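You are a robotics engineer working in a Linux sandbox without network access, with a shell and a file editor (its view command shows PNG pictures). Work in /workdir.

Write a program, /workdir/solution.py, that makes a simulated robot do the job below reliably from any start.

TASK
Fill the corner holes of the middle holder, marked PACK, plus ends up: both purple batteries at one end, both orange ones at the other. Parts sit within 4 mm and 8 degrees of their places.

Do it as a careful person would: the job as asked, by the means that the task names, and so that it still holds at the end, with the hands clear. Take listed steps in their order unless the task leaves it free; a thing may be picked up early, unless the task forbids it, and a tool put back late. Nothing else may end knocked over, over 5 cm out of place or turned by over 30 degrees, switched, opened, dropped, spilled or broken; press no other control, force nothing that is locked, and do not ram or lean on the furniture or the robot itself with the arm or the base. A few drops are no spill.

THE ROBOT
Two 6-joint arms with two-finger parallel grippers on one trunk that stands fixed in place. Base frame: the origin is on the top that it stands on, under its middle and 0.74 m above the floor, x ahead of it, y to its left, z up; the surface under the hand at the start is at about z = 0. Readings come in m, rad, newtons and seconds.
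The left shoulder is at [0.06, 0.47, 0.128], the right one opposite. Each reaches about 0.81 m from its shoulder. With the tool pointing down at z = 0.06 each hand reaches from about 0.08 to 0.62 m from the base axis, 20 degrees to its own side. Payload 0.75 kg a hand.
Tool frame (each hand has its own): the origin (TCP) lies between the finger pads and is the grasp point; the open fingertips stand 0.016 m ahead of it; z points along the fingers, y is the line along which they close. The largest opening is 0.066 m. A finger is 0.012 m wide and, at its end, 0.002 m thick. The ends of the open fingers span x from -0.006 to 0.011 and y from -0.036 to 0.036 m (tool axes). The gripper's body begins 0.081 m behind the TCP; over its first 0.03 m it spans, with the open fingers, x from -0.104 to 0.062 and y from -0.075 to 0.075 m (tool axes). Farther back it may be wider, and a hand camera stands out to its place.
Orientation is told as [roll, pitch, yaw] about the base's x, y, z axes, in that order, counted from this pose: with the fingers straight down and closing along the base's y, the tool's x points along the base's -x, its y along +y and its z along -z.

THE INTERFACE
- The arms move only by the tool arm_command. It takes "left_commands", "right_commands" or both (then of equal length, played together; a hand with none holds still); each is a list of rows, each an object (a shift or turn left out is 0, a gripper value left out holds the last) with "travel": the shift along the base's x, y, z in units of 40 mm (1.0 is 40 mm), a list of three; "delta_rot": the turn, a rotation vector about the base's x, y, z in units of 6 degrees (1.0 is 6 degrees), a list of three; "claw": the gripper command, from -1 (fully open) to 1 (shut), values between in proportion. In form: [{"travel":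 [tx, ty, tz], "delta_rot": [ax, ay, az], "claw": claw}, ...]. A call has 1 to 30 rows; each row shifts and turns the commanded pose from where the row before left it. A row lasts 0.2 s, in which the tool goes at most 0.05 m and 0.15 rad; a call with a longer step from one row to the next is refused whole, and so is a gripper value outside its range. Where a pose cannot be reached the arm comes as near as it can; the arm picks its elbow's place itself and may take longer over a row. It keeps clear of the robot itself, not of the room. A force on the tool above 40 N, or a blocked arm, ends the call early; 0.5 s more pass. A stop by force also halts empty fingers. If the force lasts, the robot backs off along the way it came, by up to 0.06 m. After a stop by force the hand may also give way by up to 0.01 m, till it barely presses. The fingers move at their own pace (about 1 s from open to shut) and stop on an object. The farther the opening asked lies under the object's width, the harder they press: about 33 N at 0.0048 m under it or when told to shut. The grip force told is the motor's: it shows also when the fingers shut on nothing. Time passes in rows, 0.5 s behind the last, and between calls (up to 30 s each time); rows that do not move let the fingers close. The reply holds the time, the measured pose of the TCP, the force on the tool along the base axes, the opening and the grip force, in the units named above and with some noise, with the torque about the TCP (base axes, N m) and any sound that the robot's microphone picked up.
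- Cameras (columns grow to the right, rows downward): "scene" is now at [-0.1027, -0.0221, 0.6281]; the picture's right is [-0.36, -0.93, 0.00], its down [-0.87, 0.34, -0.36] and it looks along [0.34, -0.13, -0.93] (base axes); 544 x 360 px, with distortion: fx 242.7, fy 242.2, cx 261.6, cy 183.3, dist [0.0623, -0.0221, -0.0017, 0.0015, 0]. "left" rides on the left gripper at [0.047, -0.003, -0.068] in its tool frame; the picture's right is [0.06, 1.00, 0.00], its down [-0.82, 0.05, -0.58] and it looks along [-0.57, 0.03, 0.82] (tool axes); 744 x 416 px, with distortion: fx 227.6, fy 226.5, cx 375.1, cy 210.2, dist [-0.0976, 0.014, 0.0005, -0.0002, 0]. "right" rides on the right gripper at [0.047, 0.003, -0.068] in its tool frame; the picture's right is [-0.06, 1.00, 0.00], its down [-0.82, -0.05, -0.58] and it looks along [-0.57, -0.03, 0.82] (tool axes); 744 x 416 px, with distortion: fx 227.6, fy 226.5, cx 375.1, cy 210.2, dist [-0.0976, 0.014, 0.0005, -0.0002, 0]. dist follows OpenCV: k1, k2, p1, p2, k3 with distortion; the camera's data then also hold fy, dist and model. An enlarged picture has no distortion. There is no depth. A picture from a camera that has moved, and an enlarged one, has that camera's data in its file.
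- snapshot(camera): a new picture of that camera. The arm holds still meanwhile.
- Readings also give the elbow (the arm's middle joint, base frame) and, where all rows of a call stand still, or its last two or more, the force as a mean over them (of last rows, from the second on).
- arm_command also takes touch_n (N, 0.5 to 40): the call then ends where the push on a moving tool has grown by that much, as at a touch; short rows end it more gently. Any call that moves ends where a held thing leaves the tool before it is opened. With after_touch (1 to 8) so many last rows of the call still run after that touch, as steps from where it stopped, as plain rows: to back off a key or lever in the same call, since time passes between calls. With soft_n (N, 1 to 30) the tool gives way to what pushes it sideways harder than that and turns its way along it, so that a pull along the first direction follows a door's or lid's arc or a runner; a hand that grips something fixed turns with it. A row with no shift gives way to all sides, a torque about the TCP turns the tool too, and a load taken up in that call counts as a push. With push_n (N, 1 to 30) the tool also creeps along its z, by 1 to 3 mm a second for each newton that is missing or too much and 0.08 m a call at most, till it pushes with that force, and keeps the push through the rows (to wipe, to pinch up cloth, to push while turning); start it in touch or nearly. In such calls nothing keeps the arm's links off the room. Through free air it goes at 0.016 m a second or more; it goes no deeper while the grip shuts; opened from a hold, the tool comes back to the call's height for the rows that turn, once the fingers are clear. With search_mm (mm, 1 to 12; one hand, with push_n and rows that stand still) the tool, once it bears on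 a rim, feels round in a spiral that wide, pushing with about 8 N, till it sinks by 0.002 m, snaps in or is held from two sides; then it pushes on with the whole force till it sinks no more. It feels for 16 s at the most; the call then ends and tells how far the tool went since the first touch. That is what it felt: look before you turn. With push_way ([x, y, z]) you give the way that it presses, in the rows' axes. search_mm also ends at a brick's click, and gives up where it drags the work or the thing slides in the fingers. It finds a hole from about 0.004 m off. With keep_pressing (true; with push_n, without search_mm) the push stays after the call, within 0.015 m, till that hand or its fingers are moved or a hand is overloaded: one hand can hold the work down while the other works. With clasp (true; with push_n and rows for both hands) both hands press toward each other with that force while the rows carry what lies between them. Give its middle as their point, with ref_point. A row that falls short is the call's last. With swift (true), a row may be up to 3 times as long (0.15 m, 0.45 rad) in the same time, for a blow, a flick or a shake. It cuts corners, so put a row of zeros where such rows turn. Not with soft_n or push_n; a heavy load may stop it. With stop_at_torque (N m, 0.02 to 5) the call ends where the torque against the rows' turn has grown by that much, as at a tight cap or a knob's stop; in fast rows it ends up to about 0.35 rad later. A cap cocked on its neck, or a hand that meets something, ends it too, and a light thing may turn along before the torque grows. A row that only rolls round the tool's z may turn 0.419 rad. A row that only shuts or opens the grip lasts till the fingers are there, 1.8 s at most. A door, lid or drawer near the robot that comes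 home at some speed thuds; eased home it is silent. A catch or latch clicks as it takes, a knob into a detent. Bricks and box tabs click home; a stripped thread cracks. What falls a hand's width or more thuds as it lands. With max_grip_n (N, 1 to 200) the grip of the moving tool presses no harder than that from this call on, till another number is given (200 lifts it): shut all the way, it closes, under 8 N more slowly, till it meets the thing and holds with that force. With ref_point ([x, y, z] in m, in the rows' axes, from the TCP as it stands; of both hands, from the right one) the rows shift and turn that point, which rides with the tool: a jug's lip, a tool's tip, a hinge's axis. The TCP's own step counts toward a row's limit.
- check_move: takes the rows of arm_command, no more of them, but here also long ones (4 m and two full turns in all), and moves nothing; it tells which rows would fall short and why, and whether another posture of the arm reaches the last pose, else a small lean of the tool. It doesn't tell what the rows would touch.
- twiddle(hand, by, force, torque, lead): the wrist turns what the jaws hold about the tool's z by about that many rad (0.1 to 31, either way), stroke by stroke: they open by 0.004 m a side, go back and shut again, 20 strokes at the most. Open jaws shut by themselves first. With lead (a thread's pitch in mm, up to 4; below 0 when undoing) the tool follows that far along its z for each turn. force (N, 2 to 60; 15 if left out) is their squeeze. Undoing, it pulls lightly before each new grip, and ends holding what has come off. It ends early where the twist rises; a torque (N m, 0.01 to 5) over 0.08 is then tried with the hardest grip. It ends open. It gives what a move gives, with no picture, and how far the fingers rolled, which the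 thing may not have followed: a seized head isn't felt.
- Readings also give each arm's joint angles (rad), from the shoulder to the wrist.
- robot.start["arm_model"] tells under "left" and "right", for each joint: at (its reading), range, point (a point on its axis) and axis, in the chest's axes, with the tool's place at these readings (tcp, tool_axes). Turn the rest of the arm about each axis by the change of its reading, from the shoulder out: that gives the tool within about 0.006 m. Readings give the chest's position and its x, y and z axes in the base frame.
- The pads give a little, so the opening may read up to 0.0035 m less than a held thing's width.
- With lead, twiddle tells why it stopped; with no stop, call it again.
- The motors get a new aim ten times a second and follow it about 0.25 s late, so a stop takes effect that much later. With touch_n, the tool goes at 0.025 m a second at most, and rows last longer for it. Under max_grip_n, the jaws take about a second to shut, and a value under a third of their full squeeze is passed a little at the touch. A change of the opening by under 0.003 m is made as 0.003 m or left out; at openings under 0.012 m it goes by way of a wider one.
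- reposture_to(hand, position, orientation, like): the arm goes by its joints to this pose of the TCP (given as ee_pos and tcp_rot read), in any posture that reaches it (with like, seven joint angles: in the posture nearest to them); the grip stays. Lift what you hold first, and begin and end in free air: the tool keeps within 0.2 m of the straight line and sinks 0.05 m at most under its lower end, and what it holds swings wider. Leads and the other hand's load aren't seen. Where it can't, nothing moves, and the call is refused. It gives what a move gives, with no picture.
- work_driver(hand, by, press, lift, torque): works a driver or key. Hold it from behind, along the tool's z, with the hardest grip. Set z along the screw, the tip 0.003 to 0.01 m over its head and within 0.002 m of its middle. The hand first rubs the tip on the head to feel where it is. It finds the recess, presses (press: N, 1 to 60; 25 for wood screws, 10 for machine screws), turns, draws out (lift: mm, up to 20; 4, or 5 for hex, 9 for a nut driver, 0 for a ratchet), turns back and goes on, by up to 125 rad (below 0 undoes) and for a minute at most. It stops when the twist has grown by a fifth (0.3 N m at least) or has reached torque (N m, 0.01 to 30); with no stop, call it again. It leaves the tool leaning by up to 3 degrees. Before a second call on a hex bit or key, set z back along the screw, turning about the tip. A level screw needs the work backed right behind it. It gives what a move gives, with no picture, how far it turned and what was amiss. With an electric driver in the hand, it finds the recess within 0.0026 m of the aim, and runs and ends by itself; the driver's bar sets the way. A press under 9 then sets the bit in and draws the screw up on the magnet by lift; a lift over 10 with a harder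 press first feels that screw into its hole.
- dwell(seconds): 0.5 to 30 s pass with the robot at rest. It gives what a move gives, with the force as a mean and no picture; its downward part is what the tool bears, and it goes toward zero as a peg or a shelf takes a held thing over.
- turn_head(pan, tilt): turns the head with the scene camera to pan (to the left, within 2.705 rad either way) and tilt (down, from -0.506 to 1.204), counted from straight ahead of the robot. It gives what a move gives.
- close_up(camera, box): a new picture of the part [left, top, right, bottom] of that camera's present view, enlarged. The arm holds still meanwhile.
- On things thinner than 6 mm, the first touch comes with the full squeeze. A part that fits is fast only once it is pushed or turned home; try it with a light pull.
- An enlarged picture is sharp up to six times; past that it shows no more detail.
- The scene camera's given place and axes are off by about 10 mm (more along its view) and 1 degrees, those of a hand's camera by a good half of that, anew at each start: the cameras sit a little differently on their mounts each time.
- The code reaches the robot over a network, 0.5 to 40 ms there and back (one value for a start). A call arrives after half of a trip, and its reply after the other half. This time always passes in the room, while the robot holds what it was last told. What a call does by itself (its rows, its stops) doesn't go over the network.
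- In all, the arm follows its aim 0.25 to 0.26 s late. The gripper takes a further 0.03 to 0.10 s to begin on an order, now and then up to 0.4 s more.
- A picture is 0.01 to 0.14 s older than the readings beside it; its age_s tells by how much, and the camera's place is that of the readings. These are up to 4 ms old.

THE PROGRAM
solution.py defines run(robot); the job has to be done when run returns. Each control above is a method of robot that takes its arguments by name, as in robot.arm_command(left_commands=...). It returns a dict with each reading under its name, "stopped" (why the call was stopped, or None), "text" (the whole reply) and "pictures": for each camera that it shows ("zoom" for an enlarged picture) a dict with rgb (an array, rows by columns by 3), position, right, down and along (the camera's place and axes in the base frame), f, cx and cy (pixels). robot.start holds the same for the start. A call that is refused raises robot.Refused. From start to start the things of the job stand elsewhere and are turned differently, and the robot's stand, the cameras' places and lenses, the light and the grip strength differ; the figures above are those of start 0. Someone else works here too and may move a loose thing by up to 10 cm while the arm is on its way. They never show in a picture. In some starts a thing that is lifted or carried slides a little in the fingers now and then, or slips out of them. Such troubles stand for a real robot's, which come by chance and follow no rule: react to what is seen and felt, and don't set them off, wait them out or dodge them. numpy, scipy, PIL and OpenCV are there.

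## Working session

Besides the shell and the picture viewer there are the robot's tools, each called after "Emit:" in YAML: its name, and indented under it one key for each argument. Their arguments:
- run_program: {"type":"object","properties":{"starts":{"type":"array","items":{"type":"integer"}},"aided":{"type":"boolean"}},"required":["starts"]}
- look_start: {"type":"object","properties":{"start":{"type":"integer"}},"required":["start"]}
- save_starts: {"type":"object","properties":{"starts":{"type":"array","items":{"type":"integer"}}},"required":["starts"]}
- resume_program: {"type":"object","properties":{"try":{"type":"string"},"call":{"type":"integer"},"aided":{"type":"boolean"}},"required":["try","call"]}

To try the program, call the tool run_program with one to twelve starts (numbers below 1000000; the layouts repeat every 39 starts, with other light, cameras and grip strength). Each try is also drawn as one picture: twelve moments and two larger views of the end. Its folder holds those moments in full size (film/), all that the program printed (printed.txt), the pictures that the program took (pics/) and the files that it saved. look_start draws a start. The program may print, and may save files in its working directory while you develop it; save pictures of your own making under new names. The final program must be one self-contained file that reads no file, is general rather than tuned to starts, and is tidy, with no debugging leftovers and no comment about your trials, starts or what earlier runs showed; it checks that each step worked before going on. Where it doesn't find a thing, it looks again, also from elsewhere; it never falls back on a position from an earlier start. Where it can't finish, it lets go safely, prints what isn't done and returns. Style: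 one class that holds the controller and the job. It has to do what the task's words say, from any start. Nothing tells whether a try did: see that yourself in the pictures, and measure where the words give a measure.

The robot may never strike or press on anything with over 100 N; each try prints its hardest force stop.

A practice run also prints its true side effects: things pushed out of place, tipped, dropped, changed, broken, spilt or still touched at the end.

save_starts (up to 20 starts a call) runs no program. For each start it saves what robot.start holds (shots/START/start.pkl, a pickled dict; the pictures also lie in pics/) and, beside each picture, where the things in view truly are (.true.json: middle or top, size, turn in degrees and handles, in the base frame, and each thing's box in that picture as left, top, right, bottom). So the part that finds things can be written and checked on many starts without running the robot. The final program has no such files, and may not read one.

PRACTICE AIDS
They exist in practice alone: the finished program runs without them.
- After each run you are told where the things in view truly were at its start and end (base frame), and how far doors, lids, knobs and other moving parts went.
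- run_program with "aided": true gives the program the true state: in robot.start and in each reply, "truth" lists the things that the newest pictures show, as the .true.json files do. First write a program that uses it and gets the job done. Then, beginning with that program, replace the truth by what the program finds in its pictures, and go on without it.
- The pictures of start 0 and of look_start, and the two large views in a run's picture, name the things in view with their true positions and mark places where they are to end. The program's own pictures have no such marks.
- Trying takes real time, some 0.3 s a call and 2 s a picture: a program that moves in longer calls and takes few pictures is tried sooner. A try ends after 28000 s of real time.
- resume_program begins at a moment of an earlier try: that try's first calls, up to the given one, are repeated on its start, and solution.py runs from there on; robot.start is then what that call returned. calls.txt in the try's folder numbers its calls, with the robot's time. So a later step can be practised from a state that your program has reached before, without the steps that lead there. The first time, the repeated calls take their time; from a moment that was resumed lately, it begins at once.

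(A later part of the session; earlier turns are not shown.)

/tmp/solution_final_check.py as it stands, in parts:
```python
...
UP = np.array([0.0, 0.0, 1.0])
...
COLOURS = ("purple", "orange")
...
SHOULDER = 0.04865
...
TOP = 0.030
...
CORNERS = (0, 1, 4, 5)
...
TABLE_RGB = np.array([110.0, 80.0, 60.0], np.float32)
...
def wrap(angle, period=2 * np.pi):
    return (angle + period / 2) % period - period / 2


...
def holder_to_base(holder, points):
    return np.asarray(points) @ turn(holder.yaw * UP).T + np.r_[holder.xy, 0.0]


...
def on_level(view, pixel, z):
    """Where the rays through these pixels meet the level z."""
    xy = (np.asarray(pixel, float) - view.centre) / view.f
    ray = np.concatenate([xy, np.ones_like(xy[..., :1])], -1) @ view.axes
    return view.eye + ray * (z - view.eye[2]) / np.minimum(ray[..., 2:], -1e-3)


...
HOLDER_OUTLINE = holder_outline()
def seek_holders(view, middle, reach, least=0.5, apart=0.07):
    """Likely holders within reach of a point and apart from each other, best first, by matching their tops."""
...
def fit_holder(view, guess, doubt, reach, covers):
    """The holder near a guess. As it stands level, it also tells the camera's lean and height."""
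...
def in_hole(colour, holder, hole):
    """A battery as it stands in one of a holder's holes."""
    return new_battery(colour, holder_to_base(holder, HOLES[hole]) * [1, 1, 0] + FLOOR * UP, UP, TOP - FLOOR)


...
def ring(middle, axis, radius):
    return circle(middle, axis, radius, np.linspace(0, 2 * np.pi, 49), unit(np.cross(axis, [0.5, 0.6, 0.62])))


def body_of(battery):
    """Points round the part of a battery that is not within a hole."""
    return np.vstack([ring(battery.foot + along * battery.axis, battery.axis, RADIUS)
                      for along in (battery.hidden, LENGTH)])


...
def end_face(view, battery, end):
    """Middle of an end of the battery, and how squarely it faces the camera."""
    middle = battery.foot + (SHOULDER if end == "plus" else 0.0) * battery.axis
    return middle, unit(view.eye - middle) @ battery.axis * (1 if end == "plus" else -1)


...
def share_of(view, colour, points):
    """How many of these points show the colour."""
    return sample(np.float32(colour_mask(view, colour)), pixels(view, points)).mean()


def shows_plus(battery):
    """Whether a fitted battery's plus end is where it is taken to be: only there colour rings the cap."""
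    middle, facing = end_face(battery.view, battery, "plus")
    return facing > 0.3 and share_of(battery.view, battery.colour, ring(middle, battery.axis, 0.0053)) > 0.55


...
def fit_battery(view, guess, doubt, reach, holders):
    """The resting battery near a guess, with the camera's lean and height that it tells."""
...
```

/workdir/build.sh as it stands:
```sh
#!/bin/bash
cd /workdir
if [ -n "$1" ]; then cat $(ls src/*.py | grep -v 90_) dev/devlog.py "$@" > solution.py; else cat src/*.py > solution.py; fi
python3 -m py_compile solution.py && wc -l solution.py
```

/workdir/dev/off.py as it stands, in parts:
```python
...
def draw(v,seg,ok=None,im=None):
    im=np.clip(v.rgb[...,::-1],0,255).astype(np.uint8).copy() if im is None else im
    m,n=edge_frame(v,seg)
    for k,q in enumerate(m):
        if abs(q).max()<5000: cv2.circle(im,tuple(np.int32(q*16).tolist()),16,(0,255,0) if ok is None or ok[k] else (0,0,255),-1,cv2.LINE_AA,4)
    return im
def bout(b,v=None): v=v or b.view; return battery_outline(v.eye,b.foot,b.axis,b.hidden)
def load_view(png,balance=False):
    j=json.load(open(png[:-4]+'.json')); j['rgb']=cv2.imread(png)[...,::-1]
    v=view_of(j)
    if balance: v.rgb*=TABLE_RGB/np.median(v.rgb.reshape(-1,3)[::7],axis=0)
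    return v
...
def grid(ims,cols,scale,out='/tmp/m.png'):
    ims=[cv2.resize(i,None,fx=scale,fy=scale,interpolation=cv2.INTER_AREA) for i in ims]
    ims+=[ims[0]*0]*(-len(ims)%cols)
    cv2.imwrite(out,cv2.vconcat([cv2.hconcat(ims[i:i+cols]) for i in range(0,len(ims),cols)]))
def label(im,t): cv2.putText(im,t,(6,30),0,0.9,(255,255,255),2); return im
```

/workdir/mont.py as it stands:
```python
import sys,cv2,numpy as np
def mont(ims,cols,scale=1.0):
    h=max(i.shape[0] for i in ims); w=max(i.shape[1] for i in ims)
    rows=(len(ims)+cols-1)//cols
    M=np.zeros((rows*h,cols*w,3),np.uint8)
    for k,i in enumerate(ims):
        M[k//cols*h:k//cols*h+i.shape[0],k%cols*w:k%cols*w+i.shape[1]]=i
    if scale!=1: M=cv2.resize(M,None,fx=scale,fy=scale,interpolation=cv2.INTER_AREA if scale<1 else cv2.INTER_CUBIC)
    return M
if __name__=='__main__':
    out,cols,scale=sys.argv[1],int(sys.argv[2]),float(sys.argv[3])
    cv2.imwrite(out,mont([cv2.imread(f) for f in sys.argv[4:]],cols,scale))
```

```bash
cd /workdir && cat dev/job.py dev/devlog.py dev/off.py dev/drop.py dev/ed.py
```

```text
def run(robot):
    s=Dev(robot); s.work(); print(''.join(s.stats),s.notes,'Fmax',s.fmax)


import time, traceback, builtins, pickle
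np.set_printoptions(precision=1,suppress=True,linewidth=200)
LOG=open('log.txt','w')
def log(*a): builtins.print(*a,file=LOG,flush=True)
def mm(v): return np.round(np.asarray(v,float)*1e3,1)
class Dev(BatteryPacker):
    ROUNDS=11
    def __init__(s,robot):
        super().__init__(robot); s.n=0; s.depth=0; s.stats=[]; s.last=None; s.notes={}
    def show(s,v,*items,tag=''):
        im=np.clip(v.rgb[...,::-1],0,255).astype(np.uint8).copy()
        for vv,seg in items:
            for q in edge_frame(vv,seg)[0]:
                if abs(q).max()<5000: cv2.circle(im,tuple(np.int32(q*16).tolist()),8,(0,255,0),-1,cv2.LINE_AA,4)
        cv2.putText(im,f'{s.n} {tag}',(4,16),0,0.55,(255,255,255),1)
        cv2.imwrite(f'dbg_{s.n:03d}.jpg',im); s.n+=1; return f'#{s.n-1}'
    def sb(s,b,v=None): v=v or b.view; return v,battery_outline(v.eye,b.foot,b.axis,b.hidden)
    def look(s,*a): s.last=super().look(*a); return s.last
    def tell(s,b): return f"{b.colour[0]}{'S' if is_upright(b) else 'L'}{'h' if b.hidden else ''} {mm(middle_of(b))} {getattr(b,'score',0):.2f}"
    def st(s,h): return f"lean {np.degrees(rotvec_of(h.lean))} dz {h.offset[2]*1e3:.1f}"
    def balance(s,c,v):
        super().balance(c,v)
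        if c=='scene': s.plan=v
    def survey(s):
        try: super().survey()
        finally:
            log(f"== t {s.reading['t']:.0f} survey",s.show(s.plan,*[s.sb(b,s.plan) for b in s.batteries]),[(mm(h.xy).tolist(),round(np.degrees(h.yaw))) for h in s.holders],[s.tell(b) for b in s.batteries],len(s.clutter),s.filled)
    def inspect(s,h,b):
        log('inspect',h.name,s.tell(b))
        b=super().inspect(h,b); log('  found',s.show(b.view,s.sb(b),tag='inspect'),s.tell(b),s.st(h),[s.tell(o) for o in s.batteries]); return b
    def sight(s,h,b,*a,**k):
        g=b
        try: b=super().sight(h,b,*a,**k); p,R=s.pose(h)
        finally:
            if not is_upright(g) or b is g or b.score<.7: pickle.dump((vars(s.last)|{'rgb':np.clip(s.last.rgb,0,255).astype(np.uint8)},g.colour,g.foot,g.axis,g.hidden),open(f'sight_{s.n:03d}.pkl','wb'))
        log('  sight',s.show(b.view,s.sb(b),tag='sight'),s.tell(b),'in tool',mm((middle_of(b)-p)@R),s.st(h)); return b
    def approach(s,h,b,g):
        g=super().approach(h,b,g); log('  grip',g and (round(np.degrees(g.yaw)),round(np.degrees(g.tilt)),g.along,g.opening,round(s.room(s.grip_pose(b,g),g.opening)*1e3))); return g
    def check_held(s,h):
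        r=super().check_held(h); v=s.from_tool(h,s.last)
        log('  held',s.show(v,s.sb(h.held,v),tag='held'),r,mm(h.held.foot),np.degrees(h.held.axis[:2]),round(getattr(h.held,'score',0),2),s.opening(h)); return r
    def view_pack(s,h):
        r=super().view_pack(h); v=s.placed(h,s.last)
        sh={k:[round(float(share_of(v,c,ring(s.foot_in(k)+SHOULDER*UP,UP,.0055))),2) for c in COLOURS] for k in CORNERS}
        log('  pack',s.show(v,(v,holder_to_base(s.pack,HOLDER_OUTLINE)),tag='pack'),mm(s.pack.xy),f'{np.degrees(s.pack.yaw):.1f} {s.hs:.2f}',s.st(h),{k:c and c[0] for k,c in r.items()},s.filled,'SH',sh); return r
    def look_around(s):
        if not s.sees_all(): log('  LOOK AROUND',[s.tell(b) for b in s.batteries],len(s.holders)); s.stats.append('L')
        super().look_around()
    def adopt(s,h,f):
        if hasattr(f,'xy'): s.hs=f.score
        return super().adopt(h,f)
    def watch(s,h,hole):
        foot,axis=super().watch(h,hole)
        t=unit(np.r_[h.shoulder-s.seat_of(hole).foot[:2],0]); F=np.array([t,np.cross(UP,t),UP]); v=s.from_tool(h,s.last)
        log('   ',traceback.extract_stack()[-2].name[:7],s.show(v,s.sb(h.held,v),(s.placed(h,v),holder_to_base(s.pack,HOLDER_OUTLINE)),tag='watch'),'foot',mm(F@foot),'ax',np.degrees(F@axis)[:2],'H',mm(s.pack.xy),f'{np.degrees(s.pack.yaw):.1f} {s.hs:.2f}','held',mm(h.held.foot),f'{np.degrees(h.held.axis[0]):.1f} {getattr(h.held,'score',0):.2f}','F',F@np.array(s.reading[h.name+'_ft_force']))
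        return foot,axis
    def thread(s,h,hole):
        r=super().thread(h,hole); s.stats.append('+' if r else '-'); log('  thread',r); return r
    def seat(s,h,hole):
        r=super().seat(h,hole); s.stats.append('' if r else 's'); return r
    def confirm(s,h,hole):
        try: super().confirm(h,hole)
        finally: v=s.placed(h,s.last); log('  confirm',s.show(v,s.sb(s.seat_of(hole),v),tag='confirm'),s.filled)
    def set_down(s,h):
        s.stats.append('D'); t=time.time()
        try: return super().set_down(h)
        finally: log('  set_down',mm(s.pose(h)[0]),np.degrees(h.joints).round(),round(time.time()-t))
    def lower_to_touch(s,h,most):
        s.tr=[]
        try: return super().lower_to_touch(h,most)
        finally: log('  touch',' '.join(s.tr)); s.tr=None
    def send(s,h,aims):
        try: return super().send(h,aims)
        finally:
            f=s.reading[h.name+'_ft_force']; s.fmax=max(getattr(s,'fmax',0),round(float(np.linalg.norm(f))))
            if np.linalg.norm(f)>20: log('  FORCE',f,[q.name for q in traceback.extract_stack()][-7:-1])
            if getattr(s,'tr',None) is not None and h.held: b=s.carried(h); s.tr.append(f"{(body_of(b)[:,2].min())*1e3:.0f}:{f[2]}")
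    def unwind(s,h,p):
        log('  UNWIND',np.degrees(h.joints).round()); s.stats.append('U'); super().unwind(h,p); log('   ->',np.degrees(h.joints).round(),np.degrees(h.aim).round(),mm(h.read[0]))
    def attempt(s,step,*a):
        try: step(*a); return True
        except (RuntimeError,ValueError,cv2.error,s.robot.Refused) as e:
            log('SETBACK',e,s.last and s.show(s.last,tag='setback'),[f.name for f in traceback.extract_tb(e.__traceback__)]); s.stats.append('!'); s.notes[str(e)[:70]]=s.notes.get(str(e)[:70],0)+1; return False
import pickle,glob,sys,json
for f in sorted(glob.glob('/workdir/src/[12]*.py')): exec(open(f).read())
sys.path.insert(0,'/workdir'); from mont import mont
np.set_printoptions(precision=2,suppress=True,linewidth=180)
def view_of(p,gain=None):
    rgb=p['rgb'].astype(np.float32)
    if gain is not None: rgb=rgb*gain
    ax=Rotation.from_matrix(np.array([p['right'],p['down'],p['along']])).as_matrix()
    return SimpleNamespace(rgb=rgb,f=p['f'],centre=np.array([p['cx'],p['cy']]),axes=ax,eye=np.array(p['position']))
def tool_pose(l,h): return np.array(l[h+'_ee_pos']),Rotation.from_euler('xyz',l[h+'_tcp_rot']).as_matrix()@FINGERS_DOWN
def in_tool(v,p,R): return moved(moved(v,None,-p),R.T,0,np.zeros(3))
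def draw(v,seg,ok=None,im=None):
    im=np.clip(v.rgb[...,::-1],0,255).astype(np.uint8).copy() if im is None else im
    m,n=edge_frame(v,seg)
    for k,q in enumerate(m):
        if abs(q).max()<5000: cv2.circle(im,tuple(np.int32(q*16).tolist()),16,(0,255,0) if ok is None or ok[k] else (0,0,255),-1,cv2.LINE_AA,4)
    return im
def bout(b,v=None): v=v or b.view; return battery_outline(v.eye,b.foot,b.axis,b.hidden)
def load_view(png,balance=False):
    j=json.load(open(png[:-4]+'.json')); j['rgb']=cv2.imread(png)[...,::-1]
    v=view_of(j)
    if balance: v.rgb*=TABLE_RGB/np.median(v.rgb.reshape(-1,3)[::7],axis=0)
    return v
def given_mount(start,name):
    s=pickle.load(open(f'/workdir/shots/{start}/start.pkl','rb'))
    arm=arm_chain(s['arm_model'][name],np.array(s['chest position'])); p=s['pictures'][name]
    cam=Rotation.from_matrix([p[k] for k in ("right","down","along")]).as_matrix()
    return arm.tool.T@(p['position']-arm.tcp),cam@arm.tool
def load_sight(f):
    v,c,foot,axis,hid=pickle.load(open(f,'rb')); v=SimpleNamespace(**v); v.rgb=v.rgb.astype(np.float32)
    return v,new_battery(c,foot,axis,hid)
def grid(ims,cols,scale,out='/tmp/m.png'):
    ims=[cv2.resize(i,None,fx=scale,fy=scale,interpolation=cv2.INTER_AREA) for i in ims]
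    ims+=[ims[0]*0]*(-len(ims)%cols)
    cv2.imwrite(out,cv2.vconcat([cv2.hconcat(ims[i:i+cols]) for i in range(0,len(ims),cols)]))
def label(im,t): cv2.putText(im,t,(6,30),0,0.9,(255,255,255),2); return im
# dev harness: makes the held battery fall at chosen moments, to practise the recovery
class Dropper:
    def __init__(s,robot): s.r=robot; s.armed=None; s.start=robot.start; s.Refused=robot.Refused
    def __getattr__(s,k): return getattr(s.r,k)
    def arm_command(s,**k):
        key=[q for q in k if q.endswith('_commands')][0]; rows=k[key]
        if s.armed is not None and 'travel' in rows[0]:
            at=int(s.armed*(len(rows)-1)); s.armed=None
            rows=[dict(r) for r in rows]; rows[at]['claw']=0.3
            head=rows[:at+4]+[{}]*max(0,at+4-len(rows)); tail=[{'claw':1.0}]+rows[at+4:]+[{'claw':1.0}]
            rows=head+tail
            for i in range(0,len(rows),30): r=s.r.arm_command(**{key:rows[i:i+30]})
            return r
        return s.r.arm_command(**k)
class DropDev(Dev):
    ROUNDS=20
    def __init__(s,robot):
        super().__init__(robot); s.rng=np.random.default_rng(int(robot.start['pictures']['scene']['rgb'].sum())+SEED)
        s.plan_={int(k):str(s.rng.choice(STAGES)) for k in s.rng.choice(4,DROPS,replace=False)}; log('PLAN',s.plan_); print(s.plan_)
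    def maybe(s,stage,at):
        if s.plan_.get(len(s.filled))==stage: s.plan_.pop(len(s.filled)); s.robot.armed=at; log('DROP',stage); s.stats.append('['+stage+']')
    def rise(s,h,height,step=0.01):
        if h.held and step==0.004: s.maybe('lift',1.0)
        return super().rise(h,height,step)
    def view_pack(s,h):
        if h.held: s.maybe('way',s.rng.uniform(.1,1))
        return super().view_pack(h)
    def carry_over(s,h,hole): s.maybe('over',s.rng.uniform(.5,1)); return super().carry_over(h,hole)
    def line_up(s,h,hole,f): s.maybe('line',1.0); return super().line_up(h,hole,f)
    def survey(s):
        if len(s.tried)==1 and not s.notes and FORCE_UNWIND: s.unwind(s.hands[0],np.array([.33,.45,.22])); s.unwind(s.hands[1],np.array([.33,-.45,.22]))
        try: super().survey()
        finally:
            tr=s.reading.get('truth') or []
            log('   TRUE',[(t['name'][:3],mm(t['centre']).tolist(),t['yaw'],t['tilt']) for t in tr if 'batt' in t['name'] or 'pack' in t['name']])
FORCE_UNWIND=False; SEED=2; DROPS=2; STAGES=['lift','way','over','over','line','line']
def run(robot):
    s=DropDev(Dropper(robot)); s.work(); print(''.join(s.stats),s.notes,'Fmax',s.fmax)
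V,A,C,J,B='src/20_vision.py','src/25_arm.py','src/30_control.py','src/40_job.py','src/10_base.py'
def sub(path, old, new):
    s=open(path).read(); assert s.count(old)==1,(path,old,s.count(old)); open(path,'w').write(s.replace(old,new))
def span(path, first, last, new):
    s=open(path).read(); i=s.index(first); j=s.index(last,i+1) if last else len(s); open(path,'w').write(s[:i]+new+s[j:])
```

```bash
cd /workdir && d=runs/038_start27340; ls $d/pics | grep png | sed -n 60,100p | tr '\n' ' '; cd $d/pics; python3 /workdir/mont.py /tmp/m.png 3 0.66 $(ls *.png | awk -F_ '$1>=156 && $1<=185' | head -40 | while read f; do python3 - <<EOF
import cv2
im=cv2.imread("$f")
if im.shape[1]>700: print("$f")
EOF
done | tee /tmp/list); cat /tmp/list | tr '\n' ' '
```

```text
1073_zoom.png 1074_zoom.png 1075_zoom.png 1076_zoom.png 1077_zoom.png 1078_zoom.png 1082_zoom.png 1083_zoom.png 108_zoom.png 111_zoom.png 113_zoom.png 115_zoom.png 118_zoom.png 120_zoom.png 123_zoom.png 128_zoom.png 129_zoom.png 130_zoom.png 131_zoom.png 132_zoom.png 133_zoom.png 138_zoom.png 141_zoom.png 144_zoom.png 147_zoom.png 150_zoom.png 153_zoom.png 157_zoom.png 160_zoom.png 162_zoom.png 164_zoom.png 166_zoom.png 174_zoom.png 175_zoom.png 176_zoom.png 177_zoom.png 178_zoom.png 179_zoom.png 183_zoom.png 184_zoom.png 189_zoom.png 157_zoom.png 160_zoom.png 162_zoom.png 164_zoom.png 166_zoom.png 183_zoom.png 184_zoom.png 
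```

View /tmp/m.png

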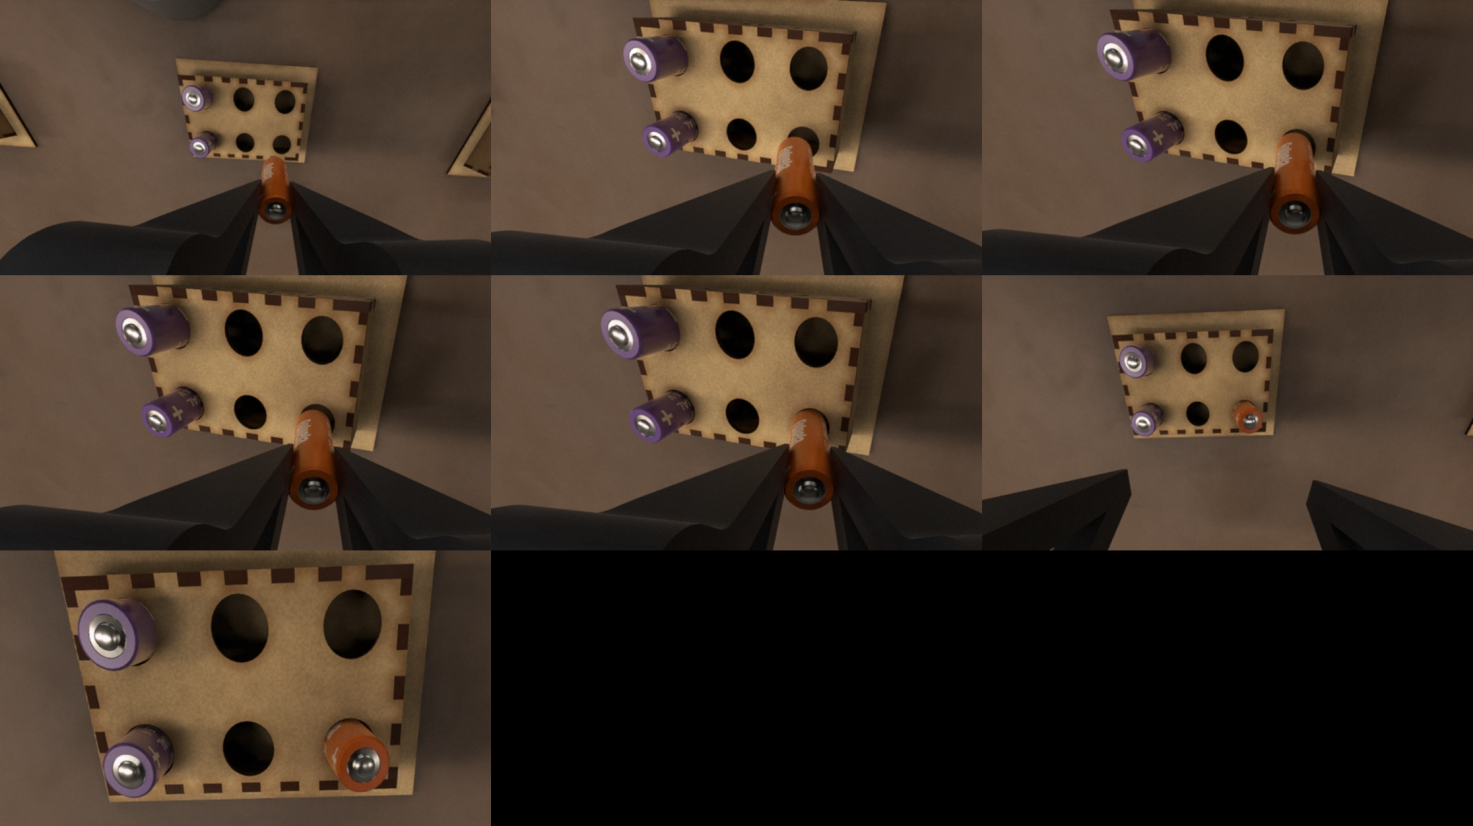

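```bash
cd /workdir && cat > /tmp/c1.py <<'EOF'
exec(open('/workdir/dev/off.py').read())
d='/workdir/runs/038_start27340/pics/'
ref=load_view(d+'157_zoom.png'); g=TABLE_RGB/np.median(ref.rgb.reshape(-1,3)[::7],axis=0); print(g)
ims=[]
for n in (184,199,215,269,291,1083):
    v=load_view(d+f'{n}_zoom.png'); v.rgb=v.rgb*np.float32(g)
    best=None
    for guess in seek_holders(v,np.array([.11,.05]),0.06,0.25,0.012):
        guess.yaw=-np.pi/2+wrap(guess.yaw+np.pi/2,np.pi)
        f=fit_holder(v,guess,(0.07,0.01),0.005,[])
        if f.score>0: f=fit_holder(f.view,f,(0.05,0.01),0.003,[])
        if best is None or f.score>best.score: best=f
    h=best; v=h.view
    print(n,'pack',h.xy*1e3,np.degrees(h.yaw),h.score, 'eye',v.eye*1e3)
    im=draw(v,holder_to_base(h,HOLDER_OUTLINE))
    for hole in CORNERS:
        for col in COLOURS:
            seat=in_hole(col,h,hole)
            sh=share_of(v,col,ring(seat.foot+SHOULDER*UP,UP,.0055))
            if sh>.25:
                f=fit_battery(v,seat,(0.002,0.004),0.002,[h])
                miss=f.foot-seat.foot-(f.view.eye-v.eye)
                m,facing=end_face(f.view,f,'plus')
                print('   ',hole,col,f'share {sh:.2f} score {f.score:.2f}',miss*1e3,shows_plus(f),f'{share_of(f.view,col,ring(m,f.axis,.0053)):.2f}',seat.foot*1e3)
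                im=draw(f.view,bout(f),im=im)
    ims.append(label(im,str(n)))
grid(ims,2,1.0)
EOF
python3 /tmp/c1.py
```

```text
[1.34 1.23 1.15]
184 pack [101.86  45.25] -85.5140472647566 0.7428571428571429 eye [ 78.68  61.67 206.66]
    1 orange share 0.69 score 0.24 [0.15 0.63 1.9 ] True 0.73 [114.47  76.34   3.  ]
    4 purple share 1.00 score 0.76 [-0.18  0.62 -0.04] True 1.00 [89.25 14.17  3.  ]
    5 purple share 1.00 score 0.77 [ 0.29 -0.44 -0.07] True 1.00 [119.16  16.52   3.  ]
199 pack [101.82  45.39] -85.49187228530943 0.75 eye [ 77.19  61.85 206.24]
    1 orange share 0.67 score 0.24 [ 0.52  0.31 -0.56] True 0.69 [114.42  76.48   3.  ]
    4 purple share 1.00 score 0.69 [-0.26  0.65 -0.17] True 1.00 [89.22 14.3   3.  ]
    5 purple share 1.00 score 0.74 [ 0.42 -0.51 -0.43] True 1.00 [119.13  16.66   3.  ]
215 pack [104.73  54.98] -93.23003110156999 0.7333333333333333 eye [ 72.92  68.05 193.01]
    1 orange share 0.56 score 0.21 [-0.01  1.04  2.06] True 0.86 [121.39  84.08   3.  ]
    4 purple share 0.98 score 0.70 [-0.18  0.66 -0.01] True 0.99 [88.06 25.87  3.  ]
    5 purple share 1.00 score 0.74 [ 0.51 -0.63 -0.68] True 1.00 [118.01  24.18   3.  ]
269 pack [104.    54.65] -93.2004624828544 0.7666666666666667 eye [ 64.    75.94 191.48]
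    1 orange share 0.57 score 0.23 [-0.29  0.2   1.3 ] True 0.68 [120.66  83.77   3.  ]
    4 purple share 0.88 score 0.72 [-0.23  0.7  -0.19] True 0.97 [87.35 25.54  3.  ]
    5 purple share 1.00 score 0.71 [ 0.58 -0.74 -0.91] True 1.00 [117.31  23.86   3.  ]
291 pack [102.12  45.84] -85.48002638467464 0.75 eye [ 68.24  70.83 207.7 ]
    1 orange share 0.57 score 0.26 [ 0.27  0.22 -0.09] True 0.63 [114.7   76.93   3.  ]
    4 purple share 1.00 score 0.66 [-0.32  0.77 -0.19] True 1.00 [89.53 14.75  3.  ]
    5 purple share 1.00 score 0.74 [ 0.43 -0.46 -0.39] True 1.00 [119.43  17.12   3.  ]
1083 pack [102.04  45.39] -85.4863642034568 0.7571428571428571 eye [ 79.87  63.04 204.26]
    1 orange share 0.70 score 0.23 [ 0.4   0.21 -0.05] True 0.69 [114.63  76.48   3.  ]
    4 purple share 1.00 score 0.70 [-0.24  0.58 -0.11] True 1.00 [89.44 14.3   3.  ]
    5 purple share 1.00 score 0.75 [ 0.51 -0.59 -0.69] True 1.00 [119.35  16.66   3.  ]
```

View /tmp/m.png

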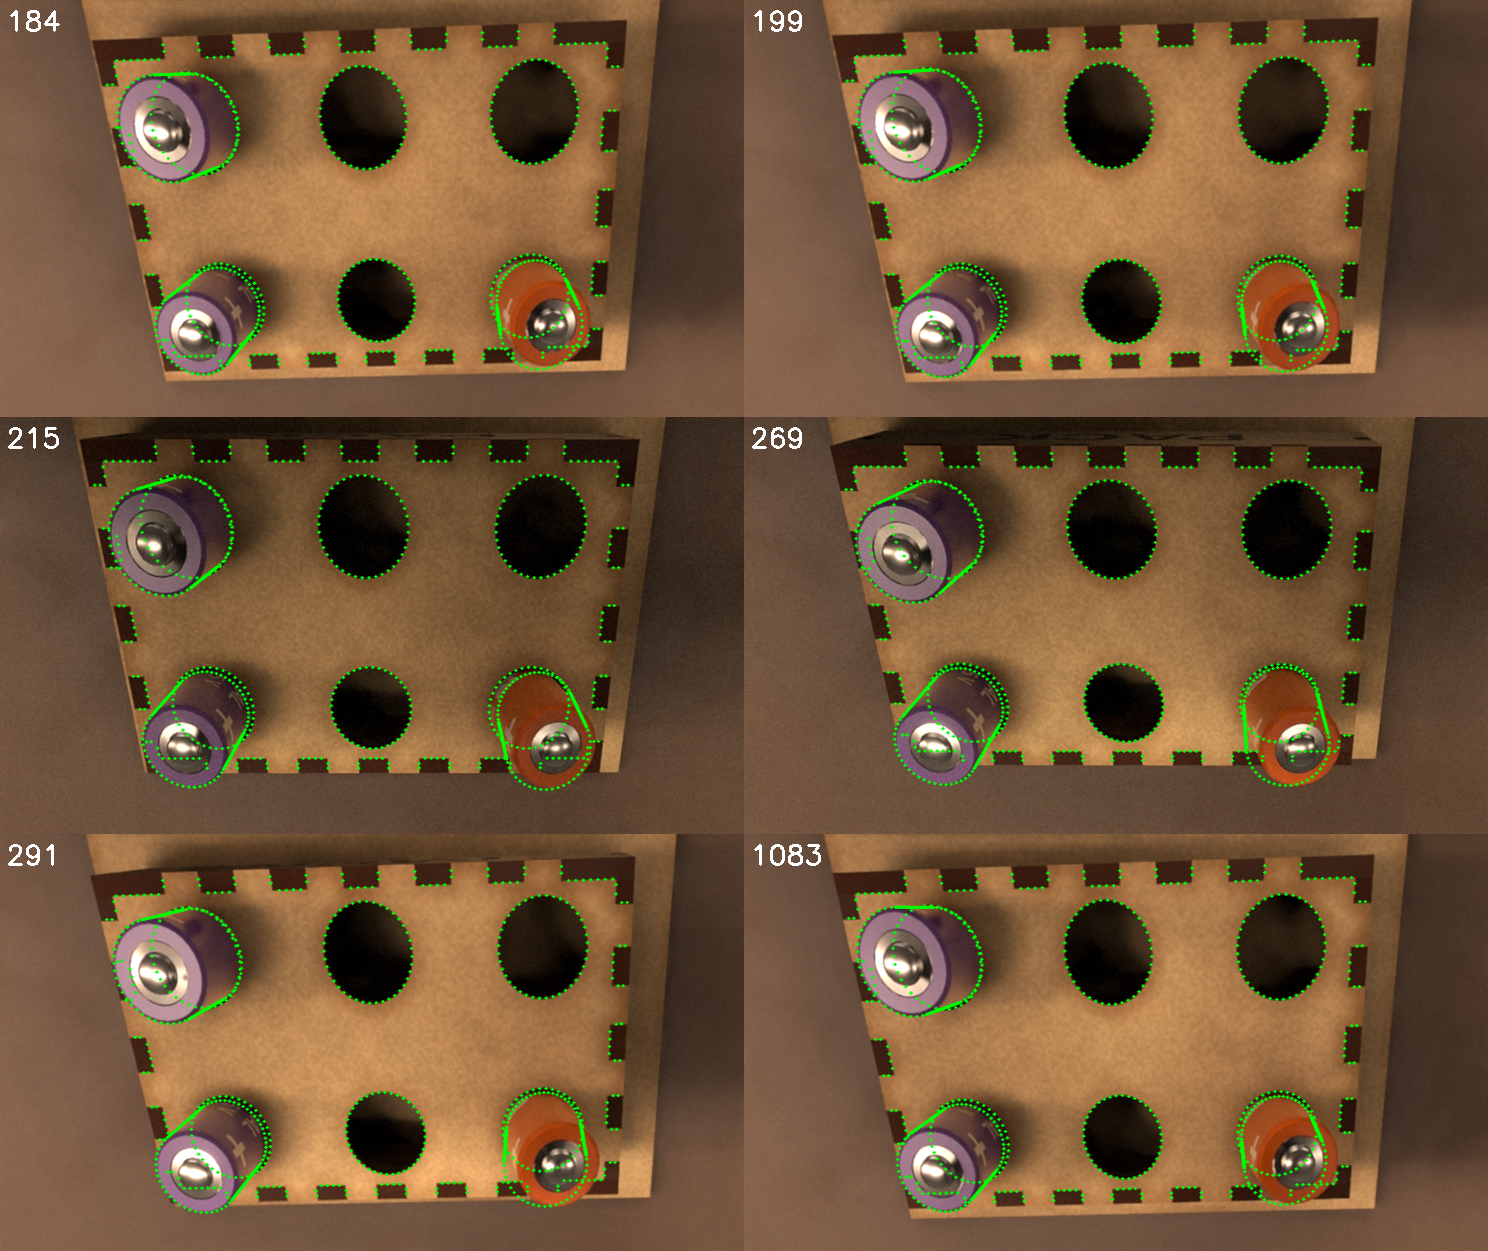

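```bash
cd /workdir && cp -r src /tmp/src_038 && cat > solution.py <<'EOF'
def run(robot):
    r = robot.close_up(camera="left", box=[200, 60, 560, 260])
    for t in r.get("truth") or []:
        print(t)
EOF
d=runs/038_start27340/pics; python3 mont.py /tmp/m.png 4 0.5 $(for n in 229 232 236 238 241 244 261 268 283 290 305 308 311 313 344 348 352 355 357 364; do echo $d/${n}_zoom.png; done); awk '$1>=203 && $1<=330' runs/038_start27340/calls.txt | grep -v "close_up\|check_move" | tr '\n' ';'
```

```text
203 179.1 s arm_command;206 186.7 s arm_command;208 187.9 s arm_command;209 189.1 s arm_command;211 190.4 s arm_command;213 191.6 s arm_command;214 192.8 s arm_command;217 195.6 s arm_command;220 198.5 s arm_command;221 198.8 s arm_command;223 202.4 s arm_command;224 203.4 s turn_head;232 210.0 s arm_command;233 211.5 s arm_command;236 217.2 s arm_command;237 217.9 s arm_command;239 222.8 s arm_command;243 228.4 s arm_command;244 229.4 s turn_head;252 235.9 s arm_command;253 236.6 s arm_command;256 242.2 s arm_command;257 243.0 s arm_command;259 246.9 s arm_command;263 252.3 s arm_command;264 253.3 s turn_head;271 255.2 s arm_command;273 258.7 s arm_command;276 262.6 s arm_command;278 263.9 s arm_command;279 265.2 s arm_command;281 266.6 s arm_command;283 267.6 s arm_command;284 268.7 s arm_command;286 273.5 s arm_command;287 274.2 s arm_command;288 274.9 s arm_command;289 275.7 s arm_command;290 276.4 s arm_command;291 277.1 s arm_command;292 277.8 s arm_command;293 278.6 s arm_command;294 279.3 s arm_command;295 280.0 s arm_command;296 280.7 s arm_command;297 281.8 s arm_command;298 283.7 s arm_command;300 289.1 s arm_command;301 290.1 s turn_head;308 292.3 s arm_command;310 295.7 s arm_command;313 301.7 s arm_command;316 309.4 s arm_command;317 310.7 s arm_command;319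 312.8 s arm_command;320 313.9 s arm_command;322 315.3 s arm_command;324 316.4 s arm_command;325 317.6 s arm_command;327 324.5 s arm_command;328 325.8 s arm_command;330 327.5 s arm_command;
```

Emit:
resume_program:
  try: "038_start27340"
  call: 162
  aided: true

```text
start 27340: the program ran to its end; ended at 143 s after 1 calls; force stops 0; side effects: none; picture: runs/039_start27340/film.png
truly, at the start (base frame, m): purple battery middle [0.111, 0.032, 0.056], turned -70.0 degrees; purple battery middle [0.167, -0.052, 0.025], turned 3.0 degrees; orange battery middle [-0.003, 0.125, 0.025], turned 59.0 degrees; orange battery middle [0.243, 0.128, 0.025], turned 77.0 degrees; pack holder middle [0.11, 0.05, 0.015], turned -90.0 degrees; small stock bin middle [0.5, 0.33, 0.035], turned -93.0 degrees; lithium rack middle [0.11, 0.31, 0.015], turned -90.0 degrees; small stock bin middle [0.5, 0.47, 0.035], turned -88.0 degrees; alkaline rack middle [0.11, -0.21, 0.015], turned -90.0 degrees
truly, at the end (base frame, m): purple battery middle [0.124, 0.02, 0.028], turned -64.0 degrees; purple battery middle [0.094, 0.021, 0.028], turned -1.0 degrees; orange battery middle [-0.003, 0.125, 0.025], turned 59.0 degrees; orange battery middle [0.124, 0.08, 0.029], turned 88.0 degrees; pack holder middle [0.109, 0.05, 0.015], turned -89.0 degrees; lithium rack middle [0.11, 0.31, 0.015], turned -90.0 degrees; alkaline rack middle [0.11, -0.21, 0.015], turned -90.0 degrees
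{'name': 'purple battery', 'centre': [0.124, 0.02, 0.028], 'size': [0.014, 0.014, 0.05], 'yaw': -64.0, 'tilt': 0, 'foot_top_z': [0.003, 0.054]}
{'name': 'purple battery', 'centre': [0.094, 0.021, 0.028], 'size': [0.014, 0.014, 0.05], 'yaw': -1.0, 'tilt': 0, 'foot_top_z': [0.003, 0.054]}
{'name': 'orange battery', 'centre': [-0.003, 0.125, 0.025], 'size': [0.014, 0.014, 0.05], 'yaw': 59.0, 'tilt': 0, 'foot_top_z': [0.0, 0.051]}
{'name': 'orange battery', 'centre': [0.124, 0.08, 0.029], 'size': [0.014, 0.014, 0.05], 'yaw': 88.0, 'tilt': 7, 'foot_top_z': [0.003, 0.055]}
{'name': 'pack holder', 'centre': [0.109, 0.05, 0.015], 'size': [0.11, 0.075, 0.03], 'yaw': -89.0, 'tilt': 0, 'foot_top_z': [0.0, 0.03]}
{'name': 'lithium rack', 'centre': [0.11, 0.31, 0.015], 'size': [0.11, 0.075, 0.03], 'yaw': -90.0, 'tilt': 0, 'foot_top_z': [0.0, 0.03]}
{'name': 'alkaline rack', 'centre': [0.11, -0.21, 0.015], 'size': [0.11, 0.075, 0.03], 'yaw': -90.0, 'tilt': 0, 'foot_top_z': [0.0, 0.03]}
```

```bash
cd /workdir && ./build.sh
```

```text
1626 solution.py
```

View /tmp/m.png

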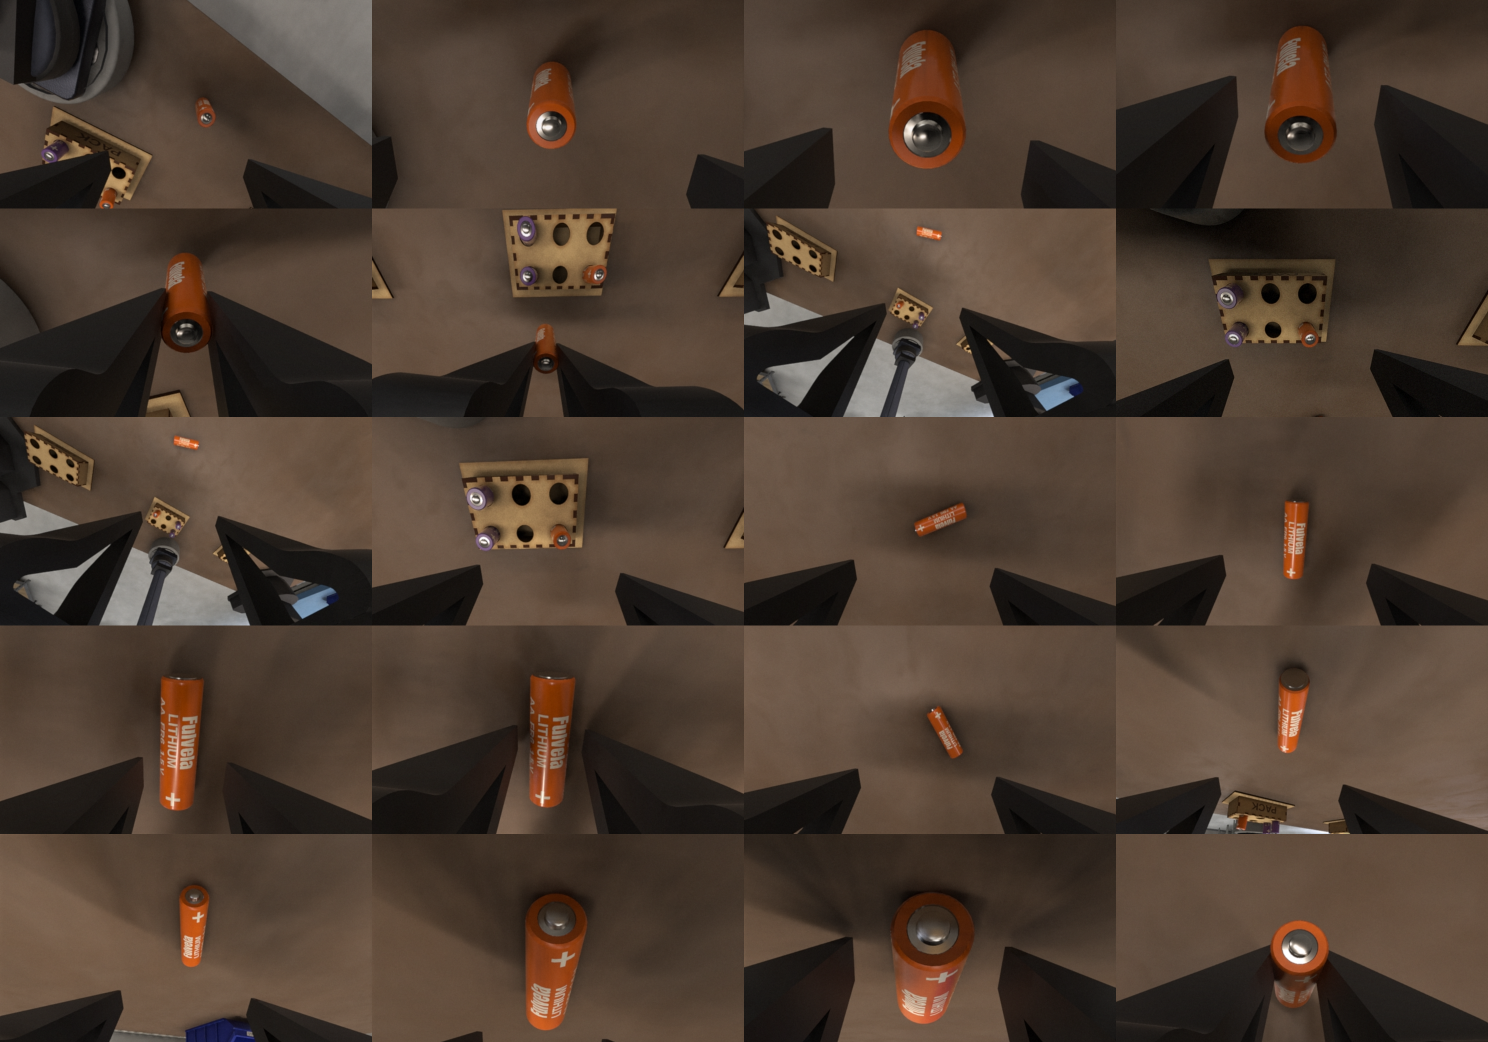

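```bash
cd /workdir && cat runs/038_start27340/pics/184_zoom.json; echo; ls runs/038_start27380/pics | grep png | sort -n | tr '\n' ' '; nproc; grep -n "def fit_battery" -A24 src/20_vision.py | head -5
```

```text
{"position": [0.0827, 0.0649, 0.2106], "right": [-0.0494, 0.9982, -0.0356], "down": [0.8228, 0.0609, 0.5651], "along": [0.5662, -0.0014, -0.8243], "f": 841.2, "cx": 446.0, "cy": 672.8, "age_s": 0.075}
000_left.png 000_right.png 000_scene.png 009_zoom.png 016_zoom.png 021_zoom.png 022_zoom.png 023_zoom.png 024_zoom.png 025_zoom.png 026_zoom.png 031_zoom.png 034_zoom.png 037_zoom.png 040_zoom.png 043_zoom.png 046_zoom.png 050_zoom.png 053_zoom.png 055_zoom.png 058_zoom.png 060_zoom.png 062_zoom.png 065_zoom.png 067_zoom.png 070_zoom.png 075_zoom.png 076_zoom.png 077_zoom.png 078_zoom.png 079_zoom.png 080_zoom.png 085_zoom.png 088_zoom.png 092_zoom.png 094_zoom.png 097_zoom.png 101_zoom.png 104_zoom.png 107_zoom.png 110_zoom.png 112_zoom.png 114_zoom.png 117_zoom.png 119_zoom.png 122_zoom.png 127_zoom.png 128_zoom.png 129_zoom.png 130_zoom.png 131_zoom.png 132_zoom.png 137_zoom.png 140_zoom.png 143_zoom.png 146_zoom.png 149_zoom.png 152_zoom.png 155_zoom.png 159_zoom.png 161_zoom.png 163_zoom.png 166_zoom.png 168_zoom.png 170_zoom.png 173_zoom.png 178_zoom.png 179_zoom.png 180_zoom.png 181_zoom.png 182_zoom.png 183_zoom.png 187_zoom.png 191_zoom.png 194_zoom.png 196_zoom.png 199_zoom.png 203_zoom.png 206_zoom.png 209_zoom.png 211_zoom.png 213_zoom.png 216_zoom.png 218_zoom.png 220_zoom.png 223_zoom.png 228_zoom.png 229_zoom.png 230_zoom.png 231_zoom.png 232_zoom.png 233_zoom.png 237_zoom.png 2
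465:def fit_battery(view, guess, doubt, reach, holders):
466-    """The resting battery near a guess, with the camera's lean and height that it tells."""
467-    about = middle_of(guess)
468-    capped = end_face(view, guess, "plus")[1] > 0.55
469-
```

```bash
mkdir -p /tmp/seated && cd /workdir && cat > dev/seatset.py <<'EOF'
# collects the pictures of seated batteries from whole runs, with PACK fitted
exec(open('/workdir/dev/off.py').read())
import os
from multiprocessing import Pool
cv2.setNumThreads(1)
def table_gain(v):
    c=v.rgb.reshape(-1,3)[::7]; r,b=c[:,0],c[:,2]
    return np.float32(TABLE_RGB/np.median(c[(r>1.2*b)&(r>0.5*np.median(r))],axis=0))
def fitpack(v):
    best=None; c=on_level(v,np.array(v.rgb.shape[1::-1])/2,TOP)
    for guess in seek_holders(v,c,0.05,0.25,0.012)[:5]:
        guess.yaw=-np.pi/2+wrap(guess.yaw+np.pi/2,np.pi)
        f=fit_holder(v,guess,(0.07,0.01),0.005,[])
        if f.score>0: f=fit_holder(f.view,f,(0.05,0.01),0.003,[])
        if best is None or f.score>best.score: best=f
    if best is None or best.score<.4: return None
    cov=[body_of(in_hole('purple',best,h)) for h in CORNERS if max(share_of(best.view,c,ring(in_hole(c,best,h).foot+SHOULDER*UP,UP,.0055)) for c in COLOURS)>.25]
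    return fit_holder(best.view,best,(0.05,0.01),0.003,cov)
def one(d):
    fs=sorted(glob.glob(d+'/pics/*_zoom.png'),key=lambda f:int(os.path.basename(f).split('_')[0]))
    scene=[json.load(open(f[:-4]+'.json'))['position'][2]>.5 for f in fs]
    picks=[k for k in range(8,len(fs)-1) if not scene[k] and scene[k+1]]+[len(fs)-1]
    out=[]
    for k in picks[:9]:
        wide=[j for j in range(k,0,-1) if not scene[j] and json.load(open(fs[j][:-4]+'.json'))['f']<520]
        v=load_view(fs[k]); v.rgb*=table_gain(load_view(fs[wide[0]]))
        h=fitpack(v)
        if h is None or h.score<.55: continue
        h.view.rgb=h.view.rgb.astype(np.float16)
        out.append((fs[k],k==len(fs)-1,h))
    pickle.dump(out,open('/tmp/seated/'+os.path.basename(d)+'.pkl','wb'))
    return d,len(out)
if __name__=='__main__':
    ds=sorted(sum((glob.glob('/workdir/runs/'+g) for g in sys.argv[1:]),[]))
    with Pool(os.cpu_count()) as p: print([n for _,n in p.map(one,ds)])
EOF
nproc; time python3 dev/seatset.py '03[5678]_*'
```

```text
2
[5, 5, 9, 5, 5, 4, 5, 3, 5, 5, 5, 5, 5, 5, 5, 5, 5, 4, 5, 5, 5, 5, 5, 5, 4, 5, 5, 5, 5, 5, 5, 5, 5, 2, 5, 5, 5, 5, 5, 5, 9, 4, 5, 5, 3, 4, 5, 5]
real	0m49.966s
user	1m16.265s
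sys	0m2.817s
```

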